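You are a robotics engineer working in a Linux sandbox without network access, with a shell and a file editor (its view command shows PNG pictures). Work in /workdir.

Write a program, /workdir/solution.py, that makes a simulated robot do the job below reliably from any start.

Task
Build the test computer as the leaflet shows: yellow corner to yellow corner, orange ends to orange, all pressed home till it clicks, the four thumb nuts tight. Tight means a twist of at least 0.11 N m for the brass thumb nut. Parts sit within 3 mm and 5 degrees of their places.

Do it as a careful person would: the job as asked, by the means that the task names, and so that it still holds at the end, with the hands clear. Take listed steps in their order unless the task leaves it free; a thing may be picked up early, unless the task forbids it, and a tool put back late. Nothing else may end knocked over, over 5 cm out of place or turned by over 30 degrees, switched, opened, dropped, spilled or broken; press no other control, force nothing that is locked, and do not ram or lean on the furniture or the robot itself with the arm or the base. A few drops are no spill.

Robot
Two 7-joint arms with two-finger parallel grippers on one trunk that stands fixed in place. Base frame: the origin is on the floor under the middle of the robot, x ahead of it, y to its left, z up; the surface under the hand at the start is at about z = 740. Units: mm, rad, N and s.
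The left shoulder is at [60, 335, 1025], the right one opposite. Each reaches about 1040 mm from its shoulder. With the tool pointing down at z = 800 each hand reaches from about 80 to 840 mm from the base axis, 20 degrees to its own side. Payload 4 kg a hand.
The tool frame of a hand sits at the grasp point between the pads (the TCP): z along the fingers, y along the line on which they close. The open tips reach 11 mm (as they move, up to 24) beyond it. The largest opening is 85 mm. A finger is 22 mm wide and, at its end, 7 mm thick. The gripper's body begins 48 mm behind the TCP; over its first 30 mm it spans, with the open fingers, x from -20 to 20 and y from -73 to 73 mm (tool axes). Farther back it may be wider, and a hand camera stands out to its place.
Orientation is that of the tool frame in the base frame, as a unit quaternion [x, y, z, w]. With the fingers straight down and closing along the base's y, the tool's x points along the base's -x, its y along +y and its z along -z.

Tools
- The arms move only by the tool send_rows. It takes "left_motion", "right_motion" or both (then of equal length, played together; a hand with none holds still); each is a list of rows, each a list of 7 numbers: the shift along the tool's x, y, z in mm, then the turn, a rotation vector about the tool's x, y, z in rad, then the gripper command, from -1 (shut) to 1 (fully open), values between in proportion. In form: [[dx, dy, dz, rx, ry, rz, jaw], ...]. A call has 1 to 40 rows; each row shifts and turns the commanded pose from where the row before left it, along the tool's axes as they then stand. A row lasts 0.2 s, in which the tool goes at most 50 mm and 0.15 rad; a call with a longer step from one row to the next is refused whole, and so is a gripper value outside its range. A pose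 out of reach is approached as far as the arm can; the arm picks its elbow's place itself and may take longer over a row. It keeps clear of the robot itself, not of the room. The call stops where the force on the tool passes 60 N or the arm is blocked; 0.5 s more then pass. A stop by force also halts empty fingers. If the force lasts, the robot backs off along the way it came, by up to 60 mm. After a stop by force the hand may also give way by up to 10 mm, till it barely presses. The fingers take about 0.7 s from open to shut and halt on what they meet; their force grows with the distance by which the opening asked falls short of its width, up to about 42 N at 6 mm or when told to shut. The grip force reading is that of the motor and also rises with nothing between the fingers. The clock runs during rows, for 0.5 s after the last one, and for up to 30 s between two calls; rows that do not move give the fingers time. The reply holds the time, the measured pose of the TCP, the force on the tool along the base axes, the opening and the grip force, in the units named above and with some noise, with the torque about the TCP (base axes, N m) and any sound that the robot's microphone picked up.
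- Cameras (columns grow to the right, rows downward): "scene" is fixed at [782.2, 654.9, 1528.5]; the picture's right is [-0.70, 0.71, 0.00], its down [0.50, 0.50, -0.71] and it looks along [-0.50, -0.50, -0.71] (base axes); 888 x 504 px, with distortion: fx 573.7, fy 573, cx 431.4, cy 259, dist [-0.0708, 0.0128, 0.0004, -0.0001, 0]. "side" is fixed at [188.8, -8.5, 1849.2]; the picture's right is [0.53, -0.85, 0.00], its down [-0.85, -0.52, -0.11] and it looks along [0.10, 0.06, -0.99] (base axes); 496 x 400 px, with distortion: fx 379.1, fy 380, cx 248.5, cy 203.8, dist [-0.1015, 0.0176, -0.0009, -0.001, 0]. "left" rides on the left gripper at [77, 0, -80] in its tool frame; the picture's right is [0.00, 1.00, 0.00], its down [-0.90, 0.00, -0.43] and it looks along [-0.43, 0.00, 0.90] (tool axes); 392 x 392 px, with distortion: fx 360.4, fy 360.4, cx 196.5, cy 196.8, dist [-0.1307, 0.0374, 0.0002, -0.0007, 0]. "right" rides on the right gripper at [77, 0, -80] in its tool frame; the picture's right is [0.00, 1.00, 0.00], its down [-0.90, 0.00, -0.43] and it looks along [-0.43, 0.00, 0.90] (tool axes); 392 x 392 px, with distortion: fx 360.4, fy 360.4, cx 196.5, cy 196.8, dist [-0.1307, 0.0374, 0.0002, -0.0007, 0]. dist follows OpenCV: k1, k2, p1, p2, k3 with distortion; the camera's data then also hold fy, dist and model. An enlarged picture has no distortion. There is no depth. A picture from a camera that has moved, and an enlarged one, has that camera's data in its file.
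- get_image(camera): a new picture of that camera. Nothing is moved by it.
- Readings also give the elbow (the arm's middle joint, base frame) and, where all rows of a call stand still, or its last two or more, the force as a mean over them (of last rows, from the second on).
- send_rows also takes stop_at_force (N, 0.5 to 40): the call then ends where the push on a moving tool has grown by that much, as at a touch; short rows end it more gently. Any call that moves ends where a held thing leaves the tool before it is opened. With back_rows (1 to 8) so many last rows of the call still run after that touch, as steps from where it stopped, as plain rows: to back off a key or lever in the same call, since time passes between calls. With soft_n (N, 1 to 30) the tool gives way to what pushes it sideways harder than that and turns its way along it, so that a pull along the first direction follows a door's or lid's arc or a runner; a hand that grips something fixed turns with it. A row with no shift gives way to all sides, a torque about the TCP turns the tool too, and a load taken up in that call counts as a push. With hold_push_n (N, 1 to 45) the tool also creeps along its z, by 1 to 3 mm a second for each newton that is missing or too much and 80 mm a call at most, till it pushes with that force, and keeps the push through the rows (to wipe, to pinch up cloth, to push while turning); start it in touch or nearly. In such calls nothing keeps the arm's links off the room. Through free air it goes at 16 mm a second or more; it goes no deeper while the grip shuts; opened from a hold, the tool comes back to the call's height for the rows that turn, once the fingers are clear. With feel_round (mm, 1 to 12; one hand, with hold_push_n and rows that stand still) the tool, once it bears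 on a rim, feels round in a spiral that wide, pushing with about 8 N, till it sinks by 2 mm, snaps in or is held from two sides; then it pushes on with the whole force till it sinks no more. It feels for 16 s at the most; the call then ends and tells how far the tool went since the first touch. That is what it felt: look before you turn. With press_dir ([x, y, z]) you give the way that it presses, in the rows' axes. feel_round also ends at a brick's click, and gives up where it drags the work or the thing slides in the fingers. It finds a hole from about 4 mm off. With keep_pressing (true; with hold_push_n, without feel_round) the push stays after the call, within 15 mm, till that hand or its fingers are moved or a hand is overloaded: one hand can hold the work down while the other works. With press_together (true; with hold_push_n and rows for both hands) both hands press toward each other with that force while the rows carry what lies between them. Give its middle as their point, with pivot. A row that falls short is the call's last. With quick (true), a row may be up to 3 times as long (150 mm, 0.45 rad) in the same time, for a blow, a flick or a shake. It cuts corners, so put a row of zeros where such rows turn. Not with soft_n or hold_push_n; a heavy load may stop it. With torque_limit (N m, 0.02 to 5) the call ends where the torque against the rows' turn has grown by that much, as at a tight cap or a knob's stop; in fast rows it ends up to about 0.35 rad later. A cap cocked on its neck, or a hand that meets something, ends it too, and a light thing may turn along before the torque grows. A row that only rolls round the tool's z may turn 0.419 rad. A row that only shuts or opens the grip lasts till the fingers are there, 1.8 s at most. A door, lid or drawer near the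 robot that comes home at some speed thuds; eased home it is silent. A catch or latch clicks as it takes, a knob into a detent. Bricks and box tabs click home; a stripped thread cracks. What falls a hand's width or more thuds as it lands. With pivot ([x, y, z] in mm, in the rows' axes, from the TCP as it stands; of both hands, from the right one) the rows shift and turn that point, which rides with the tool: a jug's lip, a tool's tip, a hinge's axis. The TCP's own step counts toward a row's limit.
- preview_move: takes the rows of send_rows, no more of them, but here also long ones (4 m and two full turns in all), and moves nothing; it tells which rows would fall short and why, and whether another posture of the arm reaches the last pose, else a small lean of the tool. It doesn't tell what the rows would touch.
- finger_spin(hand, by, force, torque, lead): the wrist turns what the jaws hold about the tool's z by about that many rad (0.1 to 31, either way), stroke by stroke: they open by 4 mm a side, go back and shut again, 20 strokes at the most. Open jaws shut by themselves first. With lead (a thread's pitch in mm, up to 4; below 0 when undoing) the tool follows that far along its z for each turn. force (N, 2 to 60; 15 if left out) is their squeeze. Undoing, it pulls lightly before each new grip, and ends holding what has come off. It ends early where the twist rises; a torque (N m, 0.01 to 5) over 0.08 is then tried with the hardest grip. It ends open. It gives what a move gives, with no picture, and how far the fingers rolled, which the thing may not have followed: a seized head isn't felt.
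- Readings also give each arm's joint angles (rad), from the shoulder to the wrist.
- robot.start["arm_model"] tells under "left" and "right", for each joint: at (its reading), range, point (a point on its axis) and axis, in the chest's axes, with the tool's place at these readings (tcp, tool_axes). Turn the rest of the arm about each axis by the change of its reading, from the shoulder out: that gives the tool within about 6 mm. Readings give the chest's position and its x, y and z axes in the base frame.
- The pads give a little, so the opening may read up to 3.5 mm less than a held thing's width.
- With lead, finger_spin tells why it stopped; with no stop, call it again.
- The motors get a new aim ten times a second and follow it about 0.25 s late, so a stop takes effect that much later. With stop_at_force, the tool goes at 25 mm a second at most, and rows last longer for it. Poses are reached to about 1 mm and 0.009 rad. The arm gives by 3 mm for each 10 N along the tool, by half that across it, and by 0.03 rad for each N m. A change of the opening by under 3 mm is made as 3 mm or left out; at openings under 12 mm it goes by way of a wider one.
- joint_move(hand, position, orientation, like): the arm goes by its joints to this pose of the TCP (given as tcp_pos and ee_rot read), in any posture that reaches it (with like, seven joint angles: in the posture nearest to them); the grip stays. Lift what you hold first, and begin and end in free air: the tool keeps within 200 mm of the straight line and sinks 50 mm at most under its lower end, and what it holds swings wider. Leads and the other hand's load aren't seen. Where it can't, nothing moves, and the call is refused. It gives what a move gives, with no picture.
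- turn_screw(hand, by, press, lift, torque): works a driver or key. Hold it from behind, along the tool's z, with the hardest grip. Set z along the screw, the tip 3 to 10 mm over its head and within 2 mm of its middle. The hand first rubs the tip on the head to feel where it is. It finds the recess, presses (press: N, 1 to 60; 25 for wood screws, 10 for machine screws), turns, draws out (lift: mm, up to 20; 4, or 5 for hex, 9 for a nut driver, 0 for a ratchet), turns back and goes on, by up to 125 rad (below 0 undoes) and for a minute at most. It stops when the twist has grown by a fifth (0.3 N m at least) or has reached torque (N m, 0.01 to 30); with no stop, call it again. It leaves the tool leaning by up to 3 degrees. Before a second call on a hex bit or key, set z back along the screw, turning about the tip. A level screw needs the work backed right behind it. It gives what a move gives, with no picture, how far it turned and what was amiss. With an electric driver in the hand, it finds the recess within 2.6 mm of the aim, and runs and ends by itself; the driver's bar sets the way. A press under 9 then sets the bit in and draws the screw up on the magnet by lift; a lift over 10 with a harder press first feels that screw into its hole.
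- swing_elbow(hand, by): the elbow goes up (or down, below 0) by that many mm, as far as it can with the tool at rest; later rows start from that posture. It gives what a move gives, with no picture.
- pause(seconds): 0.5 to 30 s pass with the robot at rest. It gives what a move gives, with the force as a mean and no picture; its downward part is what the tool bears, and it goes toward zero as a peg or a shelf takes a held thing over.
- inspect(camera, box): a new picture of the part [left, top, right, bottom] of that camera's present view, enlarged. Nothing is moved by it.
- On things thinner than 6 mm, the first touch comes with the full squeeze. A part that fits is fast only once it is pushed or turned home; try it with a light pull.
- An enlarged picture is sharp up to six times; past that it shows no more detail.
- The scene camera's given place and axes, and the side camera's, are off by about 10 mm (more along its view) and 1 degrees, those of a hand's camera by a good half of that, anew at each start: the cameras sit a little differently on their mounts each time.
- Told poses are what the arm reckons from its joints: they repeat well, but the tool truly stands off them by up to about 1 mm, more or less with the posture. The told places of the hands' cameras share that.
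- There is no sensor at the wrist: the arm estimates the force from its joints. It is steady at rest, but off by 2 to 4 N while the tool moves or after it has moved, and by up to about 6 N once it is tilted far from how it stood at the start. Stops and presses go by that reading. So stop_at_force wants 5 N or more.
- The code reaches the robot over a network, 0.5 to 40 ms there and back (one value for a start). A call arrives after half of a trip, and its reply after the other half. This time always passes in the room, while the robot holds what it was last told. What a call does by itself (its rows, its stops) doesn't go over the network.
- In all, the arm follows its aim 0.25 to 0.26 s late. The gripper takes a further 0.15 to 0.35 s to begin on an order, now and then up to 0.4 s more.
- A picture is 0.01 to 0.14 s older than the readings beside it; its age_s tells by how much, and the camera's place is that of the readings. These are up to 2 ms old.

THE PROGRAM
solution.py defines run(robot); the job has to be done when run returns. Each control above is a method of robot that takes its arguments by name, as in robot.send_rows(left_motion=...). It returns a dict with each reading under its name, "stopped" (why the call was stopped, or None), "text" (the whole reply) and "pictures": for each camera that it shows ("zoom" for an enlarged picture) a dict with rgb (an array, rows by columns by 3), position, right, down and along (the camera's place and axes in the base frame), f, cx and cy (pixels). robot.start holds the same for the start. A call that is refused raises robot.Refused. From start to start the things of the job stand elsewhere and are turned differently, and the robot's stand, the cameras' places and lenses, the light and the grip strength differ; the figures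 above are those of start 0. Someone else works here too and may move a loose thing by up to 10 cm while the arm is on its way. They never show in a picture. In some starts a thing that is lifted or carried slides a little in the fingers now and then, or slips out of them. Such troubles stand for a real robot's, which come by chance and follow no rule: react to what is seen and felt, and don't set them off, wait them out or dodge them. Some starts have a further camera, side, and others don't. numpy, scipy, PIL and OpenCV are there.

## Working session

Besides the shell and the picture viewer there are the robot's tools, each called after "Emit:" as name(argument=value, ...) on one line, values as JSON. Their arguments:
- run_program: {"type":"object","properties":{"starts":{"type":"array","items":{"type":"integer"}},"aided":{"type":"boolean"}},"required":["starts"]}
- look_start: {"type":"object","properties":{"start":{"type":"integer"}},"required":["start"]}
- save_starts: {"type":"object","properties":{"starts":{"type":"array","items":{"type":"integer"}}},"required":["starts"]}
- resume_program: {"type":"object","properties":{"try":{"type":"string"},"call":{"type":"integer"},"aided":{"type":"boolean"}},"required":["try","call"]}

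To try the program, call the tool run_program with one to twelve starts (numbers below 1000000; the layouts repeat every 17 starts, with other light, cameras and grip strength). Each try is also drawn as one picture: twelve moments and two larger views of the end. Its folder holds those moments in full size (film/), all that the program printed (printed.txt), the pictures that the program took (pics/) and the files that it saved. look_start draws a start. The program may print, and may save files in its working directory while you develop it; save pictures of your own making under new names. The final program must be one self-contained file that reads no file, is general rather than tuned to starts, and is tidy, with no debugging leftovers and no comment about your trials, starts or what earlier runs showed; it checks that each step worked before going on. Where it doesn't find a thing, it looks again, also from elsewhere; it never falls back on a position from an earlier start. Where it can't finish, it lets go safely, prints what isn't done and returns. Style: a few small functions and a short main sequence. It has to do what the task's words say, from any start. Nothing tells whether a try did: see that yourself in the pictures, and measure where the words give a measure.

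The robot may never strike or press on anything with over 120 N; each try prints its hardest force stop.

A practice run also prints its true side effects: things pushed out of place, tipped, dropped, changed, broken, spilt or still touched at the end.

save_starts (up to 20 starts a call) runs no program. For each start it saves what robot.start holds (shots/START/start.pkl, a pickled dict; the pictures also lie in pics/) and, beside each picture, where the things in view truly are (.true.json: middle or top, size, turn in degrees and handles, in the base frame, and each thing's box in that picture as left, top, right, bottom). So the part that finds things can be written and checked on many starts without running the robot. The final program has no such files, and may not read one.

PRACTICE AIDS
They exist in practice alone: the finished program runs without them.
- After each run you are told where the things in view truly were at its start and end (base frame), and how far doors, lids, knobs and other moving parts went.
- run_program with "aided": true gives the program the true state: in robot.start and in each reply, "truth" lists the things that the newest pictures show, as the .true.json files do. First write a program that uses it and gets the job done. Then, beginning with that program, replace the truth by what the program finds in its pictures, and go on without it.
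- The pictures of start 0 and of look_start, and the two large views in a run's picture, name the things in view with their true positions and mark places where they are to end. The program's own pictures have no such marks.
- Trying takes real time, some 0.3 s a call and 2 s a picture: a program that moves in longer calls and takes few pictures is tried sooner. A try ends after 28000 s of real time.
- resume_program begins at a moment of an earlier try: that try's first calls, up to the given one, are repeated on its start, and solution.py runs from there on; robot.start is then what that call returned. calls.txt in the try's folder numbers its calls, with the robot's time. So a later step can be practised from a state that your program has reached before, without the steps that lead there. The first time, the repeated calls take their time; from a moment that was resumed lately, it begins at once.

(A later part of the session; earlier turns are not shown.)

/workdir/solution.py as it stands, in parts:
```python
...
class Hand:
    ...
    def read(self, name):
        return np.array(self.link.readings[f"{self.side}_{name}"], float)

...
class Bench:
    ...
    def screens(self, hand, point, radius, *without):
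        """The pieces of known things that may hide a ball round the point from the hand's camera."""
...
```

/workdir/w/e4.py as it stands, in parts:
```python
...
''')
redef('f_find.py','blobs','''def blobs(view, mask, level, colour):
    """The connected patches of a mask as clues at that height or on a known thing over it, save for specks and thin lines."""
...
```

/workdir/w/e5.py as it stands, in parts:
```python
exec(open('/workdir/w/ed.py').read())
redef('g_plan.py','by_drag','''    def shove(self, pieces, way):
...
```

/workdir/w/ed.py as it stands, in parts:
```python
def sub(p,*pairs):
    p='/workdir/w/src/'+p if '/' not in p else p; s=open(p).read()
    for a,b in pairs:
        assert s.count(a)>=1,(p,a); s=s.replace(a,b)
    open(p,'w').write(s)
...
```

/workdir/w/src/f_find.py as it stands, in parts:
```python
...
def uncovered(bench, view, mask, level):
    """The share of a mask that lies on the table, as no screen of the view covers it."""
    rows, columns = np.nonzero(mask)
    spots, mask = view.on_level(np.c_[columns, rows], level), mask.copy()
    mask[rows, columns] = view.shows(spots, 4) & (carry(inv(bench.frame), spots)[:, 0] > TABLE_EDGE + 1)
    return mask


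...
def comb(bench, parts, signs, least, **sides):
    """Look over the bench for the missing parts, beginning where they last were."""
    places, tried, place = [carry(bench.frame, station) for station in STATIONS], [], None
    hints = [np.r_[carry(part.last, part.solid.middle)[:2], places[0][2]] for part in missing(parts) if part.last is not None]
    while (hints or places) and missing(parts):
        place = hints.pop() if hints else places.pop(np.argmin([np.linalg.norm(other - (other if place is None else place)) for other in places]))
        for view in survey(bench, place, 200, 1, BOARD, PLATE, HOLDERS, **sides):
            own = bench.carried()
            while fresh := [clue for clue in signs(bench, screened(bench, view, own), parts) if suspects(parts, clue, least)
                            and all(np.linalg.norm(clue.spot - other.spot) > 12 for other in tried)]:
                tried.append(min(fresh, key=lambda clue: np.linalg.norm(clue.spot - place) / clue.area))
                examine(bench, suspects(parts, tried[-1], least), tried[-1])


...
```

View /workdir/w/a.png

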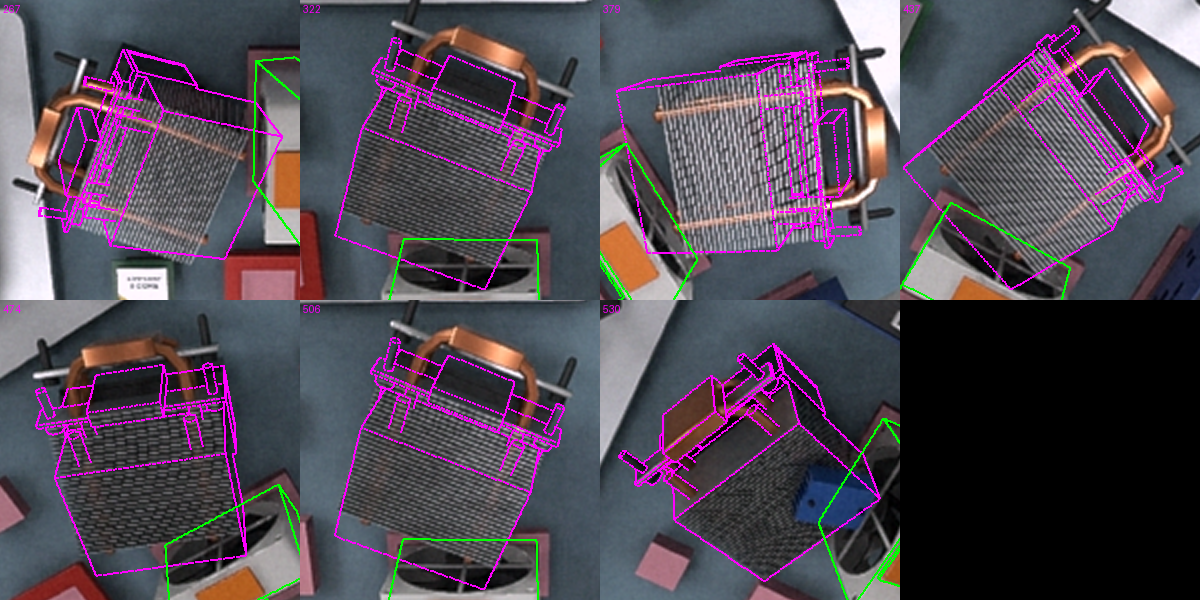

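Emit:
resume_program(try="041_start4003", call=612)

```text
start 4003: the program ran to its end; ended at 940 s after 28 calls; force stops 0; side effects: none; picture: runs/045_start4003/film.png
truly, at the start (base frame, mm): green mainboard middle [458.0, 285.0, 782.0], turned -90.0 degrees; processor middle [340.0, -190.0, 767.0], turned -90.0 degrees; brass thumb nut middle [327.0, 407.0, 758.0], turned 108.0 degrees; brass thumb nut middle [397.0, 424.0, 748.0], turned -28.0 degrees; brass thumb nut middle [316.0, 312.0, 758.0], turned 26.0 degrees; brass thumb nut middle [576.0, 54.0, 758.0], turned 133.0 degrees; socket frame middle [336.0, -272.0, 764.0], turned -90.0 degrees; chipset heat sink middle [336.0, -355.0, 765.0], turned -90.0 degrees; wireless module middle [234.0, -89.0, 754.0], turned -42.0 degrees; security module middle [270.0, -245.0, 769.0], turned -90.0 degrees; beeper module middle [239.0, -333.0, 757.0], turned -33.0 degrees; boot stick middle [270.0, -355.0, 778.0], turned -90.0 degrees; white memory module middle [443.0, -336.0, 769.0], turned -90.0 degrees; white memory module middle [443.0, -384.0, 769.0], turned -90.0 degrees; tower cooler middle [453.0, -195.0, 808.0], turned -90.0 degrees; cooler fan middle [453.0, -278.0, 792.0], turned -90.0 degrees
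truly, at the end (base frame, mm): green mainboard middle [398.0, 16.0, 794.0], turned -90.0 degrees; processor middle [376.0, 12.0, 784.0], turned -90.0 degrees; brass thumb nut middle [327.0, 407.0, 758.0], turned 108.0 degrees; brass thumb nut middle [397.0, 424.0, 748.0], turned -28.0 degrees; brass thumb nut middle [316.0, 312.0, 758.0], turned 26.0 degrees; brass thumb nut middle [576.0, 54.0, 758.0], turned 133.0 degrees; socket frame middle [376.0, 11.0, 782.0], turned 90.0 degrees; chipset heat sink middle [445.0, 31.0, 788.0], turned -90.0 degrees; wireless module middle [438.0, -45.0, 796.0], turned 90.0 degrees; security module middle [445.0, -8.0, 793.0], turned 90.0 degrees; beeper module middle [481.0, 82.0, 790.0], turned 90.0 degrees; boot stick middle [314.0, 37.0, 802.0], turned -90.0 degrees; white memory module middle [443.0, -336.0, 769.0], turned -90.0 degrees; white memory module middle [443.0, -384.0, 769.0], turned -90.0 degrees; tower cooler middle [453.0, -196.0, 808.0], turned -90.0 degrees; cooler fan middle [453.0, -278.0, 792.0], turned -90.0 degrees
```

```bash
cd /workdir; cut -c1-220 runs/045_start4003/log.txt
```

```text
[0 0 c0] resumed /workdir/runs/041_start4003/state_612_899.00.pkl 899.0
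[612 0 c0] was thumb nut [-81.7 295.2 -27.2] tilt 1
[612 0 c0] was memory module [  44.2 -400.5  -27.1] tilt 3
[615 905 c1]   oddities [(None, 2661, 51.0, -411.0, -27.0), ('orange', 334, -16.0, -412.0, -27.0)]
[624 914 c8]   recognise memory module None 2661 [  51. -411.] 3 views 0.73 L 1 [  44.8 -399.9  -26.1] tilt 3 mid [ 442.9 -384.3  769.4]
[624 914 c8]   oddities []
[627 924 c8]   oddities []
[631 931 c8]   oddities [(None, 306, -81.0, 302.0, -27.0), ('gold', 204, -81.0, 302.0, -27.0)]
[640 940 c10]   recognise thumb nut None 306 [-81. 302.] 3 views 0.75 L 1 [-81.8 295.3 -27.4] tilt 1 mid [315.5 311.7 757.5]
[640 940 c10]   oddities []
[640 940 c10] now thumb nut [-81.8 295.3 -27.4] tilt 1
[640 940 c10] now memory module [  44.8 -399.9  -26.1] tilt 3
[640 940 c10] END MB 194
```

```bash
cd /workdir; python3 - <<'EOF'
exec(open('/workdir/w/ed.py').read())
sub('f_find.py',('''    """The share of a mask that lies on the table, as no screen of the view covers it."""''','''    """The part of a mask that lies on the table and behind none of the view's screens."""'''),
 ('''    """Look over the bench for the missing parts, beginning where they last were."""''','''    """Look over the bench for those signs of the missing parts, beginning where they last were."""'''))
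EOF
w/build.sh final; python3 w/unused.py; cp solution.py w/final_v14.py; rm -rf w/src_v14; cp -r w/src w/src_v14; sed -n '/^def screened/,/^def overlook/p;/^def comb/,/^def watch/p' solution.py; grep -c 'note(\|wrap(\|open(' solution.py
```

```text
once: []
unused in colouring {'count'}
undefined: set()
longest line 156 lines 1835 over140 16
long functions [('kit_parts', 39), ('fit', 36), ('hunt', 24)]
def screened(bench, view, own):
    """The view, with the robot's own fingers and all that is known to lie on the bench as its screens."""
    view.screens = [(solid, T) for solid, T in bench.things() + own if solid not in (WRIST, FLOORING, HOLDERS)]
    return view


def uncovered(bench, view, mask, level):
    """The part of a mask that lies on the table and behind none of the view's screens."""
    spots, mask = view.on_level(np.c_[columns, rows], level), mask.copy()
    mask[rows, columns] = view.shows(spots, 4) & (carry(inv(bench.frame), spots)[:, 0] > TABLE_EDGE + 1)
    return mask


def stains(bench, view, parts):
    """Patches of the parts' colours on the mat and the table that no known thing accounts for."""
    floor, found = bench.frame[2, 3] + TABLE + 5, []
    for colour in {colour for part in parts for colour in part.solid.painted} - {"pale"}:
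        mask = view.mask(colour) & (view.mask("grey") | (colour != "black"))
        found += blobs(view, uncovered(bench, view, mask, floor), floor, colour)
    return found


def oddities(bench, view, parts):
    """Fainter signs: what on the mat is neither mat nor holder, and colours on tall loose parts that are not their own."""
    level, known, mat = bench.frame[2, 3] + MAT, view.screens, FLOORING.pieces[1]
    spots = carry(inv(bench.frame), view.on_level(np.dstack(np.meshgrid(*map(np.arange, view.size))), level))
    mask = np.all(np.abs(spots - mat[:3])[..., :2] < mat[3:5] - (14, 3), axis=2) & ~view.mask("bluish") & ~view.mask("reddish")
    found = blobs(view, uncovered(bench, view, mask, level), level, None)
    for colour in {colour for part in parts for colour in part.solid.painted} - {"pale", "black"}:
        view.screens = [(solid, T) for solid, T in known if solid not in (COOLER, FAN, CARD) or colour in solid.painted]
        mask, view.screens = uncovered(bench, view, view.mask(colour), level), known
        found += blobs(view, mask, level, colour)
    return found


def overlook(bench):
def comb(bench, parts, signs, least, **sides):
    """Look over the bench for those signs of the missing parts, beginning where they last were."""
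    places, tried, place = [carry(bench.frame, station) for station in STATIONS], [], None
    hints = [np.r_[carry(part.last, part.solid.middle)[:2], places[0][2]] for part in missing(parts) if part.last is not None]
    while (hints or places) and missing(parts):
        place = hints.pop() if hints else places.pop(np.argmin([np.linalg.norm(other - (other if place is None else place)) for other in places]))
        for view in survey(bench, place, 200, 1, BOARD, PLATE, HOLDERS, **sides):
            own = bench.carried()
            while fresh := [clue for clue in signs(bench, screened(bench, view, own), parts) if suspects(parts, clue, least)
                            and all(np.linalg.norm(clue.spot - other.spot) > 12 for other in tried)]:
                tried.append(min(fresh, key=lambda clue: np.linalg.norm(clue.spot - place) / clue.area))
                examine(bench, suspects(parts, tried[-1], least), tried[-1])


def locate(bench, parts):
    """Search for the missing parts: where they were left, on the test frame, then all over the bench from several sides."""
    for part in missing(parts):
        if part.last is not None and bench.likelihood(part, part.last) == 1:
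            corners = carry(part.last, part.solid.corners)
            examine(bench, [part], Clue(0, None, np.r_[corners.mean(0)[:2], corners[:, 2].min()], np.eye(3)[2]))
    for clue in sorted(changes(bench), key=lambda clue: -clue.area)[:3] if bench.before and missing(parts) else ():
        if suspects(parts, clue, 0.1):
            examine(bench, suspects(parts, clue, 0.1), clue, SEEN)
    for signs, least, slants, bearings in ((stains, 0.25, (8, 20, 32), ROUND), (stains, 0.15, (30, 20, 40), ROUND[:6]),
                                           (stains, 0.1, (30, 20, 40), ROUND[6:]), (oddities, 0.1, (20, 8, 32), ROUND)):
        comb(bench, parts, signs, least, slants=slants, bearings=bearings)
        for part in missing(parts):
            part.pose = part.guess[1]


def watch(bench):
0
```

Emit:
run_program(starts=[2074,2076,2077,2078,2079,2080,2081,2082,2083,2084,2086,2089])

```text
start 2074: the program ran to its end; ended at 2081 s after 1143 calls; force stops 0; side effects: none; picture: runs/046_start2074/film.png
truly, at the start (base frame, mm): green mainboard middle [458.0, 385.0, 782.0], turned -90.0 degrees; processor middle [340.0, -90.0, 767.0], turned -90.0 degrees; brass thumb nut middle [254.0, 494.0, 758.0], turned 117.0 degrees; brass thumb nut middle [313.0, 381.0, 758.0], turned -80.0 degrees; brass thumb nut middle [263.0, 126.0, 758.0], turned 103.0 degrees; socket frame middle [336.0, -172.0, 764.0], turned -90.0 degrees; chipset heat sink middle [290.0, -301.0, 757.0], turned -140.0 degrees; wireless module middle [249.0, 22.0, 755.0], turned -122.0 degrees; security module middle [270.0, -145.0, 769.0], turned -90.0 degrees; beeper module middle [338.0, -299.0, 757.0], turned 58.0 degrees; boot stick middle [270.0, -255.0,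 778.0], turned -90.0 degrees; white memory module middle [443.0, -236.0, 769.0], turned -90.0 degrees; white memory module middle [443.0, -284.0, 769.0], turned -90.0 degrees; tower cooler middle [453.0, -95.0, 808.0], turned -90.0 degrees; cooler fan middle [596.0, -191.0, 781.0], turned 178.0 degrees; small video card middle [555.0, -181.0, 790.0], turned -90.0 degrees
truly, at the end (base frame, mm): green mainboard middle [398.0, 117.0, 794.0], turned -90.0 degrees; processor middle [376.0, 112.0, 784.0], turned -90.0 degrees; brass thumb nut middle [479.0, 1.0, 866.0], turned -45.0 degrees; brass thumb nut middle [312.0, 213.0, 786.0], turned -87.0 degrees; brass thumb nut middle [484.0, 213.0, 786.0], turned -164.0 degrees; brass thumb nut middle [450.0, 21.0, 786.0], turned 65.0 degrees; socket frame middle [376.0, 112.0, 782.0], turned 90.0 degrees; chipset heat sink middle [445.0, 132.0, 788.0], turned 90.0 degrees; wireless module middle [438.0, 55.0, 796.0], turned -90.0 degrees; security module middle [445.0, 92.0, 793.0], turned -90.0 degrees; beeper module middle [481.0, 183.0, 790.0], turned -90.0 degrees; boot stick middle [314.0, 137.0, 802.0], turned -90.0 degrees; white memory module middle [393.0, 180.0, 797.0], turned -90.0 degrees; white memory module middle [393.0, 199.0, 798.0], turned -90.0 degrees; tower cooler middle [376.0, 126.0, 836.0], turned -90.0 degrees; cooler fan middle [376.0, 145.0, 854.0], turned -90.0 degrees
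Attempt 1: out of the left arm's reach.
The computer is built.

start 2076: the program ran to its end; ended at 2071 s after 1260 calls; force stops 0; side effects: none; picture: runs/046_start2076/film.png
truly, at the start (base frame, mm): green mainboard middle [458.0, 285.0, 782.0], turned -90.0 degrees; processor middle [340.0, -190.0, 767.0], turned -90.0 degrees; brass thumb nut middle [261.0, 256.0, 758.0], turned -29.0 degrees; brass thumb nut middle [329.0, 339.0, 758.0], turned -132.0 degrees; brass thumb nut middle [339.0, 271.0, 758.0], turned -52.0 degrees; brass thumb nut middle [313.0, 231.0, 758.0], turned -104.0 degrees; socket frame middle [336.0, -272.0, 764.0], turned -90.0 degrees; chipset heat sink middle [338.0, -382.0, 761.0], turned 137.0 degrees; wireless module middle [239.0, -166.0, 755.0], turned -157.0 degrees; security module middle [270.0, -245.0, 769.0], turned -90.0 degrees; beeper module middle [221.0, -261.0, 746.0], turned 0.0 degrees; boot stick middle [270.0, -355.0, 778.0], turned -90.0 degrees; white memory module middle [443.0, -336.0, 769.0], turned -90.0 degrees; white memory module middle [443.0, -384.0, 769.0], turned -90.0 degrees; tower cooler middle [445.0, -201.0, 785.0], turned -91.0 degrees; cooler fan middle [453.0, -278.0, 792.0], turned -90.0 degrees
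truly, at the end (base frame, mm): green mainboard middle [401.0, 21.0, 794.0], turned -90.0 degrees; processor middle [340.0, -190.0, 767.0], turned -90.0 degrees; brass thumb nut middle [452.0, -76.0, 786.0], turned 3.0 degrees; brass thumb nut middle [329.0, 339.0, 758.0], turned -132.0 degrees; brass thumb nut middle [339.0, 271.0, 758.0], turned -52.0 degrees; brass thumb nut middle [488.0, 116.0, 786.0], turned -151.0 degrees; socket frame middle [336.0, -272.0, 764.0], turned -90.0 degrees; chipset heat sink middle [338.0, -383.0, 761.0], turned 139.0 degrees; wireless module middle [239.0, -166.0, 755.0], turned -157.0 degrees; security module middle [270.0, -245.0, 769.0], turned -90.0 degrees; beeper module middle [221.0, -261.0, 746.0], turned 0.0 degrees; boot stick middle [270.0, -355.0, 778.0], turned -90.0 degrees; white memory module middle [443.0, -336.0, 769.0], turned -90.0 degrees; white memory module middle [443.0, -384.0, 769.0], turned -90.0 degrees; tower cooler middle [444.0, -201.0, 785.0], turned -92.0 degrees; cooler fan middle [453.0, -278.0, 792.0], turned -90.0 degrees
Attempt 1: the thumb nut is not where it was.
Attempt 1: the hand was stopped while it turned a nut.
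Attempt 2: the nut does not come tight.
Attempt 3: the thumb nut has left the fingers.
Stopped: the thumb nut was not found. Not mounted: thumb nut, thumb nut, processor, socket frame, chipset heat sink, wireless module, security module, beeper module, boot stick, memory module, memory module, tower cooler, cooler fan, video card, thumb nut.

start 2077: the program ran to its end; ended at 2068 s after 1151 calls; force stops 0; side effects: none; picture: runs/046_start2077/film.png
truly, at the start (base frame, mm): green mainboard middle [458.0, 385.0, 782.0], turned -90.0 degrees; processor middle [340.0, -90.0, 767.0], turned -90.0 degrees; brass thumb nut middle [328.0, 348.0, 758.0], turned 90.0 degrees; brass thumb nut middle [240.0, 451.0, 758.0], turned -89.0 degrees; brass thumb nut middle [306.0, 400.0, 758.0], turned -73.0 degrees; brass thumb nut middle [217.0, 65.0, 748.0], turned 93.0 degrees; socket frame middle [336.0, -172.0, 764.0], turned -90.0 degrees; chipset heat sink middle [338.0, -308.0, 755.0], turned -76.0 degrees; wireless module middle [229.0, -233.0, 751.0], turned 1.0 degrees; security module middle [270.0, -145.0, 769.0], turned -90.0 degrees; beeper module middle [262.0, -179.0, 757.0], turned -97.0 degrees; boot stick middle [270.0, -255.0, 778.0], turned -90.0 degrees; white memory module middle [443.0, -236.0, 769.0], turned -90.0 degrees; white memory module middle [443.0, -284.0, 769.0], turned -90.0 degrees; tower cooler middle [453.0, -95.0, 808.0], turned -90.0 degrees; cooler fan middle [453.0, -178.0, 792.0], turned -90.0 degrees
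truly, at the end (base frame, mm): green mainboard middle [398.0, 117.0, 794.0], turned -90.0 degrees; processor middle [376.0, 112.0, 784.0], turned -90.0 degrees; brass thumb nut middle [485.0, 213.0, 786.0], turned -80.0 degrees; brass thumb nut middle [480.0, 1.0, 866.0], turned -150.0 degrees; socket frame middle [376.0, 112.0, 782.0], turned 90.0 degrees; chipset heat sink middle [445.0, 132.0, 788.0], turned 90.0 degrees; wireless module middle [438.0, 54.0, 796.0], turned 90.0 degrees; beeper module middle [481.0, 183.0, 790.0], turned 90.0 degrees; boot stick middle [314.0, 137.0, 802.0], turned -90.0 degrees; white memory module middle [394.0, 180.0, 798.0], turned -90.0 degrees; white memory module middle [394.0, 199.0, 797.0], turned -90.0 degrees; tower cooler middle [376.0, 126.0, 836.0], turned -90.0 degrees; cooler fan middle [376.0, 145.0, 854.0], turned -90.0 degrees; small video card middle [480.0, 78.0, 820.0], turned -90.0 degrees; yellow duster middle [380.0, -476.0, 765.0], its own corners [[320.0, -415.0, 745.0], [313.0, -509.0, 745.0], [476.0, -505.0, 771.0], [316.0, -440.0, 792.0]], 22% lying open; cloth tub middle [468.0, -470.0, 765.0], turned -90.0 degrees
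Attempt 1: the beeper module has slid too far in the fingers.
The computer is built.

start 2078: the program ran to its end; ended at 2075 s after 1153 calls; force stops 0; side effects: none; picture: runs/046_start2078/film.png
truly, at the start (base frame, mm): green mainboard middle [458.0, 235.0, 782.0], turned -90.0 degrees; processor middle [340.0, -240.0, 767.0], turned -90.0 degrees; brass thumb nut middle [229.0, 271.0, 747.0], turned -26.0 degrees; brass thumb nut middle [267.0, 240.0, 758.0], turned 163.0 degrees; brass thumb nut middle [328.0, 244.0, 758.0], turned -15.0 degrees; brass thumb nut middle [255.0, 142.0, 758.0], turned 139.0 degrees; socket frame middle [336.0, -322.0, 764.0], turned -90.0 degrees; chipset heat sink middle [307.0, -407.0, 761.0], turned -114.0 degrees; wireless module middle [247.0, -258.0, 755.0], turned 26.0 degrees; security module middle [270.0, -295.0, 769.0], turned -90.0 degrees; beeper module middle [292.0, -201.0, 757.0], turned 91.0 degrees; boot stick middle [270.0, -405.0, 778.0], turned -90.0 degrees; white memory module middle [443.0, -386.0, 769.0], turned -90.0 degrees; white memory module middle [443.0, -434.0, 769.0], turned -90.0 degrees; tower cooler middle [453.0, -245.0, 808.0], turned -90.0 degrees; cooler fan middle [453.0, -328.0, 792.0], turned -90.0 degrees
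truly, at the end (base frame, mm): green mainboard middle [398.0, -34.0, 794.0], turned -90.0 degrees; processor middle [376.0, -38.0, 784.0], turned -90.0 degrees; brass thumb nut middle [479.0, -149.0, 866.0], turned -129.0 degrees; brass thumb nut middle [484.0, 63.0, 786.0], turned 171.0 degrees; brass thumb nut middle [312.0, 63.0, 786.0], turned -18.0 degrees; brass thumb nut middle [450.0, -129.0, 786.0], turned 153.0 degrees; socket frame middle [376.0, -39.0, 782.0], turned -89.0 degrees; chipset heat sink middle [445.0, -18.0, 788.0], turned -89.0 degrees; wireless module middle [438.0, -96.0, 796.0], turned 90.0 degrees; security module middle [445.0, -59.0, 793.0], turned 90.0 degrees; beeper module middle [481.0, 32.0, 790.0], turned 90.0 degrees; boot stick middle [314.0, -14.0, 802.0], turned -89.0 degrees; white memory module middle [393.0, 30.0, 797.0], turned -90.0 degrees; white memory module middle [393.0, 49.0, 798.0], turned -90.0 degrees; tower cooler middle [376.0, -24.0, 836.0], turned -90.0 degrees; cooler fan middle [376.0, -5.0, 854.0], turned -90.0 degrees
Attempt 1: the beeper module is not where it was.
The computer is built.

start 2079: the program ran to its end; ended at 2117 s after 1176 calls; force stops 0; side effects: none; picture: runs/046_start2079/film.png
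truly, at the start (base frame, mm): green mainboard middle [458.0, 235.0, 782.0], turned -90.0 degrees; processor middle [340.0, -240.0, 767.0], turned -90.0 degrees; brass thumb nut middle [320.0, 327.0, 758.0], turned -63.0 degrees; brass thumb nut middle [223.0, 222.0, 748.0], turned 86.0 degrees; brass thumb nut middle [278.0, 226.0, 758.0], turned -90.0 degrees; brass thumb nut middle [326.0, 143.0, 758.0], turned 150.0 degrees; socket frame middle [336.0, -322.0, 764.0], turned -90.0 degrees; chipset heat sink middle [264.0, -472.0, 751.0], turned -150.0 degrees; wireless module middle [244.0, -333.0, 755.0], turned 9.0 degrees; security module middle [270.0, -295.0, 769.0], turned -90.0 degrees; beeper module middle [228.0, -118.0, 746.0], turned -98.0 degrees; boot stick middle [270.0, -405.0, 778.0], turned -90.0 degrees; white memory module middle [443.0, -386.0, 769.0], turned -90.0 degrees; white memory module middle [443.0, -434.0, 769.0], turned -90.0 degrees; tower cooler middle [453.0, -245.0, 808.0], turned -90.0 degrees; cooler fan middle [453.0, -328.0, 792.0], turned -90.0 degrees
truly, at the end (base frame, mm): green mainboard middle [399.0, -34.0, 794.0], turned -90.0 degrees; processor middle [377.0, -38.0, 784.0], turned -90.0 degrees; brass thumb nut middle [479.0, -149.0, 866.0], turned -36.0 degrees; brass thumb nut middle [312.0, 63.0, 786.0], turned 89.0 degrees; brass thumb nut middle [484.0, 63.0, 786.0], turned 177.0 degrees; brass thumb nut middle [450.0, -129.0, 786.0], turned 135.0 degrees; socket frame middle [377.0, -39.0, 782.0], turned -90.0 degrees; chipset heat sink middle [446.0, -19.0, 788.0], turned 90.0 degrees; wireless module middle [439.0, -96.0, 796.0], turned 90.0 degrees; security module middle [446.0, -58.0, 793.0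], turned 90.0 degrees; beeper module middle [482.0, 32.0, 790.0], turned -90.0 degrees; boot stick middle [315.0, -13.0, 802.0], turned -90.0 degrees; white memory module middle [394.0, 30.0, 797.0], turned -90.0 degrees; white memory module middle [394.0, 49.0, 797.0], turned -90.0 degrees; tower cooler middle [377.0, -24.0, 836.0], turned -90.0 degrees; cooler fan middle [377.0, -6.0, 854.0], turned -90.0 degrees
Attempt 1: the mainboard has left the fingers.
Attempt 1: the memory module has left the fingers.
The computer is built.

start 2080: the program ran to its end; ended at 2011 s after 1110 calls; force stops 0; side effects: none; picture: runs/046_start2080/film.png
truly, at the start (base frame, mm): green mainboard middle [458.0, 235.0, 782.0], turned -90.0 degrees; processor middle [340.0, -240.0, 767.0], turned -90.0 degrees; brass thumb nut middle [323.0, 299.0, 758.0], turned 79.0 degrees; brass thumb nut middle [239.0, 219.0, 758.0], turned 13.0 degrees; brass thumb nut middle [255.0, 284.0, 758.0], turned 90.0 degrees; brass thumb nut middle [213.0, 51.0, 748.0], turned 91.0 degrees; socket frame middle [336.0, -322.0, 764.0], turned -90.0 degrees; chipset heat sink middle [256.0, -126.0, 760.0], turned -52.0 degrees; wireless module middle [228.0, -393.0, 751.0], turned -7.0 degrees; security module middle [270.0, -295.0, 769.0], turned -90.0 degrees; beeper module middle [256.0, -445.0, 757.0], turned 13.0 degrees; boot stick middle [270.0, -405.0, 778.0], turned -90.0 degrees; white memory module middle [443.0, -386.0, 769.0], turned -90.0 degrees; white memory module middle [443.0, -434.0, 769.0], turned -90.0 degrees; tower cooler middle [453.0, -245.0, 808.0], turned -90.0 degrees; cooler fan middle [453.0, -328.0, 792.0], turned -90.0 degrees
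truly, at the end (base frame, mm): green mainboard middle [399.0, -32.0, 794.0], turned -90.0 degrees; processor middle [377.0, -37.0, 784.0], turned -90.0 degrees; brass thumb nut middle [479.0, -149.0, 866.0], turned 82.0 degrees; brass thumb nut middle [485.0, 63.0, 786.0], turned 27.0 degrees; brass thumb nut middle [313.0, 64.0, 786.0], turned 137.0 degrees; brass thumb nut middle [450.0, -129.0, 786.0], turned 157.0 degrees; socket frame middle [377.0, -37.0, 782.0], turned -90.0 degrees; chipset heat sink middle [446.0, -17.0, 788.0], turned -89.0 degrees; wireless module middle [439.0, -94.0, 796.0], turned 90.0 degrees; security module middle [446.0, -57.0, 793.0], turned 90.0 degrees; beeper module middle [482.0, 34.0, 790.0], turned 90.0 degrees; boot stick middle [315.0, -12.0, 803.0], turned -90.0 degrees; white memory module middle [394.0, 31.0, 797.0], turned -90.0 degrees; white memory module middle [394.0, 50.0, 797.0], turned -90.0 degrees; tower cooler middle [377.0, -23.0, 836.0], turned -90.0 degrees; cooler fan middle [377.0, -4.0, 854.0], turned -90.0 degrees
Attempt 1: the fingers missed the thumb nut.
The computer is built.

start 2081: the program ran to its end; ended at 2250 s after 1248 calls; force stops 0; side effects: none; picture: runs/046_start2081/film.png
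truly, at the start (base frame, mm): green mainboard middle [458.0, 285.0, 782.0], turned -90.0 degrees; processor middle [340.0, -190.0, 767.0], turned -90.0 degrees; brass thumb nut middle [307.0, 391.0, 758.0], turned -117.0 degrees; brass thumb nut middle [256.0, 279.0, 758.0], turned -122.0 degrees; brass thumb nut middle [270.0, 414.0, 758.0], turned 170.0 degrees; brass thumb nut middle [298.0, 200.0, 758.0], turned -90.0 degrees; socket frame middle [336.0, -272.0, 764.0], turned -90.0 degrees; chipset heat sink middle [304.0, -356.0, 760.0], turned -108.0 degrees; wireless module middle [226.0, -142.0, 751.0], turned 117.0 degrees; security module middle [270.0, -245.0, 769.0], turned -90.0 degrees; beeper module middle [224.0, -302.0, 752.0], turned 177.0 degrees; boot stick middle [270.0, -355.0, 778.0], turned -90.0 degrees; white memory module middle [443.0, -336.0, 769.0], turned -90.0 degrees; white memory module middle [443.0, -384.0, 769.0], turned -90.0 degrees; tower cooler middle [453.0, -195.0, 808.0], turned -90.0 degrees; cooler fan middle [453.0, -278.0, 792.0], turned -90.0 degrees
truly, at the end (base frame, mm): green mainboard middle [399.0, 17.0, 794.0], turned -90.0 degrees; brass thumb nut middle [480.0, -99.0, 866.0], turned -76.0 degrees; brass thumb nut middle [313.0, 113.0, 786.0], turned -58.0 degrees; brass thumb nut middle [485.0, 113.0, 786.0], turned -157.0 degrees; socket frame middle [377.0, 12.0, 782.0], turned -90.0 degrees; chipset heat sink middle [446.0, 32.0, 788.0], turned -90.0 degrees; wireless module middle [439.0, -45.0, 796.0], turned 90.0 degrees; security module middle [446.0, -8.0, 793.0], turned 90.0 degrees; beeper module middle [482.0, 83.0, 790.0], turned -90.0 degrees; boot stick middle [315.0, 37.0, 802.0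], turned -89.0 degrees; white memory module middle [394.0, 80.0, 798.0], turned -90.0 degrees; white memory module middle [394.0, 99.0, 798.0], turned -90.0 degrees; tower cooler middle [377.0, 26.0, 836.0], turned -90.0 degrees; cooler fan middle [377.0, 45.0, 854.0], turned -90.0 degrees; small video card middle [481.0, -22.0, 820.0], turned -90.0 degrees; teal t-shirt middle [363.0, 590.0, 774.0], its own corners (two of the hem, then the upper outer ends) [[250.0, 624.0, 747.0], [358.0, 533.0, 746.0], [371.0, 548.0, 758.0], [324.0, 665.0, 745.0]], the middle of its top edge [426.0, 561.0, 749.0], 19% lying open
Attempt 1: the fingers missed the wireless module.
The computer is built.

start 2082: the program ran to its end; ended at 2427 s after 1415 calls; force stops 0; side effects: none; picture: runs/046_start2082/film.png
truly, at the start (base frame, mm): green mainboard middle [458.0, 285.0, 782.0], turned -90.0 degrees; processor middle [340.0, -190.0, 767.0], turned -90.0 degrees; brass thumb nut middle [327.0, 407.0, 758.0], turned 108.0 degrees; brass thumb nut middle [316.0, 312.0, 758.0], turned 26.0 degrees; brass thumb nut middle [576.0, 54.0, 758.0], turned 133.0 degrees; socket frame middle [336.0, -272.0, 764.0], turned -90.0 degrees; chipset heat sink middle [336.0, -355.0, 765.0], turned -90.0 degrees; wireless module middle [234.0, -89.0, 754.0], turned -42.0 degrees; security module middle [270.0, -245.0, 769.0], turned -90.0 degrees; beeper module middle [239.0, -333.0, 757.0], turned -33.0 degrees; boot stick middle [270.0, -355.0, 778.0], turned -90.0 degrees; white memory module middle [443.0, -336.0, 769.0], turned -90.0 degrees; white memory module middle [443.0, -384.0, 769.0], turned -90.0 degrees; tower cooler middle [453.0, -195.0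, 808.0], turned -90.0 degrees; cooler fan middle [453.0, -278.0, 792.0], turned -90.0 degrees; small video card middle [555.0, -281.0, 790.0], turned -90.0 degrees
truly, at the end (base frame, mm): green mainboard middle [397.0, 17.0, 794.0], turned -90.0 degrees; processor middle [376.0, 11.0, 784.0], turned -90.0 degrees; brass thumb nut middle [311.0, 113.0, 786.0], turned -120.0 degrees; brass thumb nut middle [483.0, 114.0, 786.0], turned 10.0 degrees; brass thumb nut middle [479.0, -98.0, 866.0], turned 116.0 degrees; socket frame middle [375.0, 11.0, 782.0], turned -90.0 degrees; chipset heat sink middle [444.0, 32.0, 788.0], turned 90.0 degrees; wireless module middle [438.0, -45.0, 796.0], turned 91.0 degrees; security module middle [444.0, -8.0, 793.0], turned -90.0 degrees; beeper module middle [480.0, 83.0, 790.0], turned 90.0 degrees; boot stick middle [313.0, 36.0, 802.0], turned -89.0 degrees; white memory module middle [392.0, 80.0, 798.0], turned -90.0 degrees; white memory module middle [392.0, 99.0, 797.0], turned -90.0 degrees; tower cooler middle [375.0, 26.0, 836.0], turned -90.0 degrees; cooler fan middle [375.0, 45.0, 854.0], turned -90.0 degrees; small video card middle [479.0, -21.0, 820.0], turned -90.0 degrees
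Attempt 1: the chipset heat sink has left the fingers.
Attempt 2: the chipset heat sink has left the fingers.
Attempt 3: the chipset heat sink has left the fingers.
Attempt 1: the memory module has left the fingers.
The computer is built.

start 2083: the program ran to its end; ended at 1912 s after 1078 calls; force stops 0; side effects: none; picture: runs/046_start2083/film.png
truly, at the start (base frame, mm): green mainboard middle [608.0, 35.0, 782.0], turned -90.0 degrees; processor middle [490.0, -440.0, 767.0], turned -90.0 degrees; brass thumb nut middle [462.0, 164.0, 758.0], turned 65.0 degrees; brass thumb nut middle [377.0, 46.0, 747.0], turned 59.0 degrees; brass thumb nut middle [405.0, 128.0, 758.0], turned -50.0 degrees; brass thumb nut middle [404.0, -47.0, 758.0], turned -55.0 degrees; socket frame middle [486.0, -522.0, 764.0], turned -90.0 degrees; chipset heat sink middle [383.0, -659.0, 754.0], turned -135.0 degrees; wireless module middle [384.0, -492.0, 754.0], turned -59.0 degrees; security module middle [420.0, -495.0, 769.0], turned -90.0 degrees; beeper module middle [445.0, -608.0, 757.0], turned -38.0 degrees; boot stick middle [420.0, -605.0, 778.0], turned -90.0 degrees; white memory module middle [593.0, -586.0, 769.0], turned -90.0 degrees; white memory module middle [593.0, -634.0, 769.0], turned -90.0 degrees; tower cooler middle [603.0, -445.0, 808.0], turned -90.0 degrees; cooler fan middle [603.0, -528.0, 792.0], turned -90.0 degrees
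truly, at the end (base frame, mm): green mainboard middle [548.0, -232.0, 794.0], turned -90.0 degrees; processor middle [526.0, -237.0, 784.0], turned -90.0 degrees; brass thumb nut middle [629.0, -349.0, 866.0], turned 31.0 degrees; brass thumb nut middle [634.0, -137.0, 786.0], turned -65.0 degrees; brass thumb nut middle [462.0, -137.0, 786.0], turned -112.0 degrees; brass thumb nut middle [600.0, -329.0, 786.0], turned 40.0 degrees; socket frame middle [526.0, -237.0, 782.0], turned -90.0 degrees; chipset heat sink middle [595.0, -217.0, 788.0], turned -90.0 degrees; wireless module middle [588.0, -294.0, 796.0], turned -90.0 degrees; security module middle [595.0, -257.0, 793.0], turned -90.0 degrees; beeper module middle [631.0, -166.0, 790.0], turned 90.0 degrees; boot stick middle [464.0, -212.0, 802.0], turned -91.0 degrees; white memory module middle [544.0, -169.0, 797.0], turned -90.0 degrees; white memory module middle [544.0, -150.0, 797.0], turned -90.0 degrees; tower cooler middle [526.0, -223.0, 836.0], turned -90.0 degrees; cooler fan middle [526.0, -204.0, 854.0], turned -90.0 degrees
Attempt 1: the thumb nut has slid too far in the fingers.
The computer is built.

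start 2084: the program ran to its end; ended at 2737 s after 1539 calls; force stops 0; side effects: none; picture: runs/046_start2084/film.png
truly, at the start (base frame, mm): green mainboard middle [458.0, 285.0, 782.0], turned -90.0 degrees; processor middle [340.0, -190.0, 767.0], turned -90.0 degrees; brass thumb nut middle [247.0, 390.0, 758.0], turned -48.0 degrees; brass thumb nut middle [336.0, 301.0, 758.0], turned 37.0 degrees; brass thumb nut middle [337.0, 384.0, 758.0], turned -83.0 degrees; brass thumb nut middle [247.0, 4.0, 758.0], turned -67.0 degrees; socket frame middle [336.0, -272.0, 764.0], turned -90.0 degrees; chipset heat sink middle [304.0, -397.0, 760.0], turned 176.0 degrees; wireless module middle [355.0, -415.0, 751.0], turned -91.0 degrees; security module middle [270.0, -245.0, 769.0], turned -90.0 degrees; beeper module middle [269.0, -131.0, 757.0], turned 39.0 degrees; boot stick middle [270.0, -355.0, 778.0], turned -90.0 degrees; white memory module middle [443.0, -336.0, 769.0], turned -90.0 degrees; white memory module middle [443.0, -384.0, 769.0], turned -90.0 degrees; tower cooler middle [453.0, -195.0, 808.0], turned -90.0 degrees; cooler fan middle [453.0, -278.0, 792.0], turned -90.0 degrees
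truly, at the end (base frame, mm): green mainboard middle [396.0, 17.0, 794.0], turned -89.0 degrees; processor middle [374.0, 12.0, 784.0], turned -90.0 degrees; brass thumb nut middle [479.0, -97.0, 866.0], turned 66.0 degrees; brass thumb nut middle [310.0, 113.0, 786.0], turned -145.0 degrees; brass thumb nut middle [449.0, -78.0, 786.0], turned -44.0 degrees; socket frame middle [374.0, 12.0, 782.0], turned -89.0 degrees; chipset heat sink middle [443.0, 33.0, 788.0], turned -90.0 degrees; wireless module middle [437.0, -44.0, 796.0], turned -90.0 degrees; security module middle [443.0, -7.0, 793.0], turned 91.0 degrees; boot stick middle [312.0, 37.0, 802.0], turned -89.0 degrees; white memory module middle [391.0, 81.0, 798.0], turned -89.0 degrees; white memory module middle [390.0, 100.0, 797.0], turned -89.0 degrees; tower cooler middle [374.0, 27.0, 836.0], turned -89.0 degrees; cooler fan middle [374.0, 45.0, 854.0], turned -89.0 degrees; small video card middle [478.0, -20.0, 820.0], turned -89.0 degrees; teal t-shirt middle [363.0, 590.0, 774.0], its own corners (two of the hem, then the upper outer ends) [[250.0, 624.0, 747.0], [358.0, 533.0, 746.0], [371.0, 548.0, 758.0], [324.0, 665.0, 745.0]], the middle of its top edge [426.0, 561.0, 749.0], 19% lying open
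Attempt 1: the beeper module does not go into its place.
Attempt 2: the fingers missed the beeper module.
Attempt 1: the memory module has left the fingers.
Attempt 2: the memory module has left the fingers.
The computer is built.

start 2086: the program ran to its end; ended at 2067 s after 1158 calls; force stops 0; side effects: none; picture: runs/046_start2086/film.png
truly, at the start (base frame, mm): green mainboard middle [608.0, -65.0, 782.0], turned -90.0 degrees; processor middle [490.0, -540.0, 767.0], turned -90.0 degrees; brass thumb nut middle [480.0, 59.0, 758.0], turned 20.0 degrees; brass thumb nut middle [410.0, -83.0, 758.0], turned 140.0 degrees; brass thumb nut middle [392.0, -40.0, 758.0], turned -27.0 degrees; brass thumb nut middle [700.0, -257.0, 758.0], turned 21.0 degrees; socket frame middle [486.0, -622.0, 764.0], turned -90.0 degrees; chipset heat sink middle [461.0, -764.0, 754.0], turned -112.0 degrees; wireless module middle [384.0, -497.0, 754.0], turned -59.0 degrees; security module middle [420.0, -595.0, 769.0], turned -90.0 degrees; beeper module middle [398.0, -769.0, 752.0], turned -74.0 degrees; boot stick middle [420.0, -705.0, 778.0], turned -90.0 degrees; white memory module middle [593.0, -686.0, 769.0], turned -90.0 degrees; white memory module middle [593.0, -734.0, 769.0], turned -90.0 degrees; tower cooler middle [603.0, -545.0, 808.0], turned -90.0 degrees; cooler fan middle [603.0, -628.0, 792.0], turned -90.0 degrees
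truly, at the end (base frame, mm): green mainboard middle [548.0, -332.0, 794.0], turned -90.0 degrees; processor middle [526.0, -337.0, 784.0], turned -90.0 degrees; brass thumb nut middle [461.0, -237.0, 786.0], turned -6.0 degrees; brass thumb nut middle [600.0, -428.0, 786.0], turned 122.0 degrees; brass thumb nut middle [633.0, -236.0, 786.0], turned -139.0 degrees; brass thumb nut middle [629.0, -448.0, 866.0], turned 11.0 degrees; socket frame middle [526.0, -337.0, 782.0], turned -90.0 degrees; chipset heat sink middle [595.0, -317.0, 788.0], turned -90.0 degrees; wireless module middle [588.0, -394.0, 796.0], turned 90.0 degrees; security module middle [595.0, -358.0, 793.0], turned -90.0 degrees; beeper module middle [631.0, -266.0, 790.0], turned -90.0 degrees; boot stick middle [464.0, -312.0, 802.0], turned -89.0 degrees; white memory module middle [543.0, -269.0, 797.0], turned -90.0 degrees; white memory module middle [543.0, -250.0, 797.0], turned -90.0 degrees; tower cooler middle [526.0, -323.0, 836.0], turned -90.0 degrees; cooler fan middle [526.0, -304.0, 854.0], turned -90.0 degrees
Attempt 1: the processor has left the fingers.
Attempt 1: the memory module has left the fingers.
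Attempt 1: the memory module has left the fingers.
The computer is built.

start 2089: the program ran to its end; ended at 2132 s after 1204 calls; force stops 0; side effects: none; picture: runs/046_start2089/film.png
truly, at the start (base frame, mm): green mainboard middle [458.0, 235.0, 782.0], turned -90.0 degrees; processor middle [340.0, -240.0, 767.0], turned -90.0 degrees; brass thumb nut middle [241.0, 202.0, 758.0], turned -144.0 degrees; brass thumb nut middle [289.0, 294.0, 758.0], turned 38.0 degrees; brass thumb nut middle [333.0, 272.0, 758.0], turned 108.0 degrees; brass thumb nut middle [240.0, 52.0, 758.0], turned 30.0 degrees; socket frame middle [336.0, -322.0, 764.0], turned -90.0 degrees; chipset heat sink middle [324.0, -457.0, 756.0], turned 94.0 degrees; wireless module middle [231.0, -248.0, 752.0], turned 28.0 degrees; security module middle [270.0, -295.0, 769.0], turned -90.0 degrees; beeper module middle [373.0, -489.0, 746.0], turned 111.0 degrees; boot stick middle [270.0, -405.0, 778.0], turned -90.0 degrees; white memory module middle [443.0, -386.0, 769.0], turned -90.0 degrees; white memory module middle [443.0, -434.0, 769.0], turned -90.0 degrees; tower cooler middle [452.0, -241.0, 785.0], turned -108.0 degrees; cooler fan middle [453.0, -328.0, 792.0], turned -90.0 degrees
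truly, at the end (base frame, mm): green mainboard middle [399.0, -33.0, 794.0], turned -90.0 degrees; processor middle [377.0, -38.0, 784.0], turned -90.0 degrees; brass thumb nut middle [484.0, 63.0, 786.0], turned 177.0 degrees; brass thumb nut middle [312.0, 63.0, 786.0], turned 46.0 degrees; brass thumb nut middle [479.0, -149.0, 866.0], turned -158.0 degrees; brass thumb nut middle [450.0, -129.0, 786.0], turned 96.0 degrees; socket frame middle [377.0, -38.0, 782.0], turned -90.0 degrees; chipset heat sink middle [446.0, -18.0, 788.0], turned -91.0 degrees; wireless module middle [438.0, -95.0, 796.0], turned 90.0 degrees; security module middle [446.0, -58.0, 793.0], turned 90.0 degrees; beeper module middle [482.0, 33.0, 790.0], turned -90.0 degrees; boot stick middle [315.0, -13.0, 802.0], turned -90.0 degrees; white memory module middle [394.0, 30.0, 797.0], turned -90.0 degrees; white memory module middle [394.0, 49.0, 798.0], turned -90.0 degrees; tower cooler middle [376.0, -24.0, 836.0], turned -90.0 degrees; cooler fan middle [376.0, -5.0, 854.0], turned -90.0 degrees
Attempt 1: the wireless module has slid too far in the fingers.
Attempt 1: the cooler fan is not where it was.
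The computer is built.
```

```bash
cd /workdir; cmp solution.py w/final_v14.py && echo same; wc -l solution.py; ls runs | grep '^046'; ls runs/046_start2076 | head; cat runs/046_start2076/printed.txt | tail -30
```

```text
same
1835 solution.py
046_start2074
046_start2076
046_start2077
046_start2078
046_start2079
046_start2080
046_start2081
046_start2082
046_start2083
046_start2084
046_start2086
046_start2089
calls.txt
film
film.png
pics
printed.txt
solution.py
Attempt 1: the thumb nut is not where it was.
Attempt 1: the hand was stopped while it turned a nut.
Attempt 2: the nut does not come tight.
Attempt 3: the thumb nut has left the fingers.
Stopped: the thumb nut was not found. Not mounted: thumb nut, thumb nut, processor, socket frame, chipset heat sink, wireless module, security module, beeper module, boot stick, memory module, memory module, tower cooler, cooler fan, video card, thumb nut.
```

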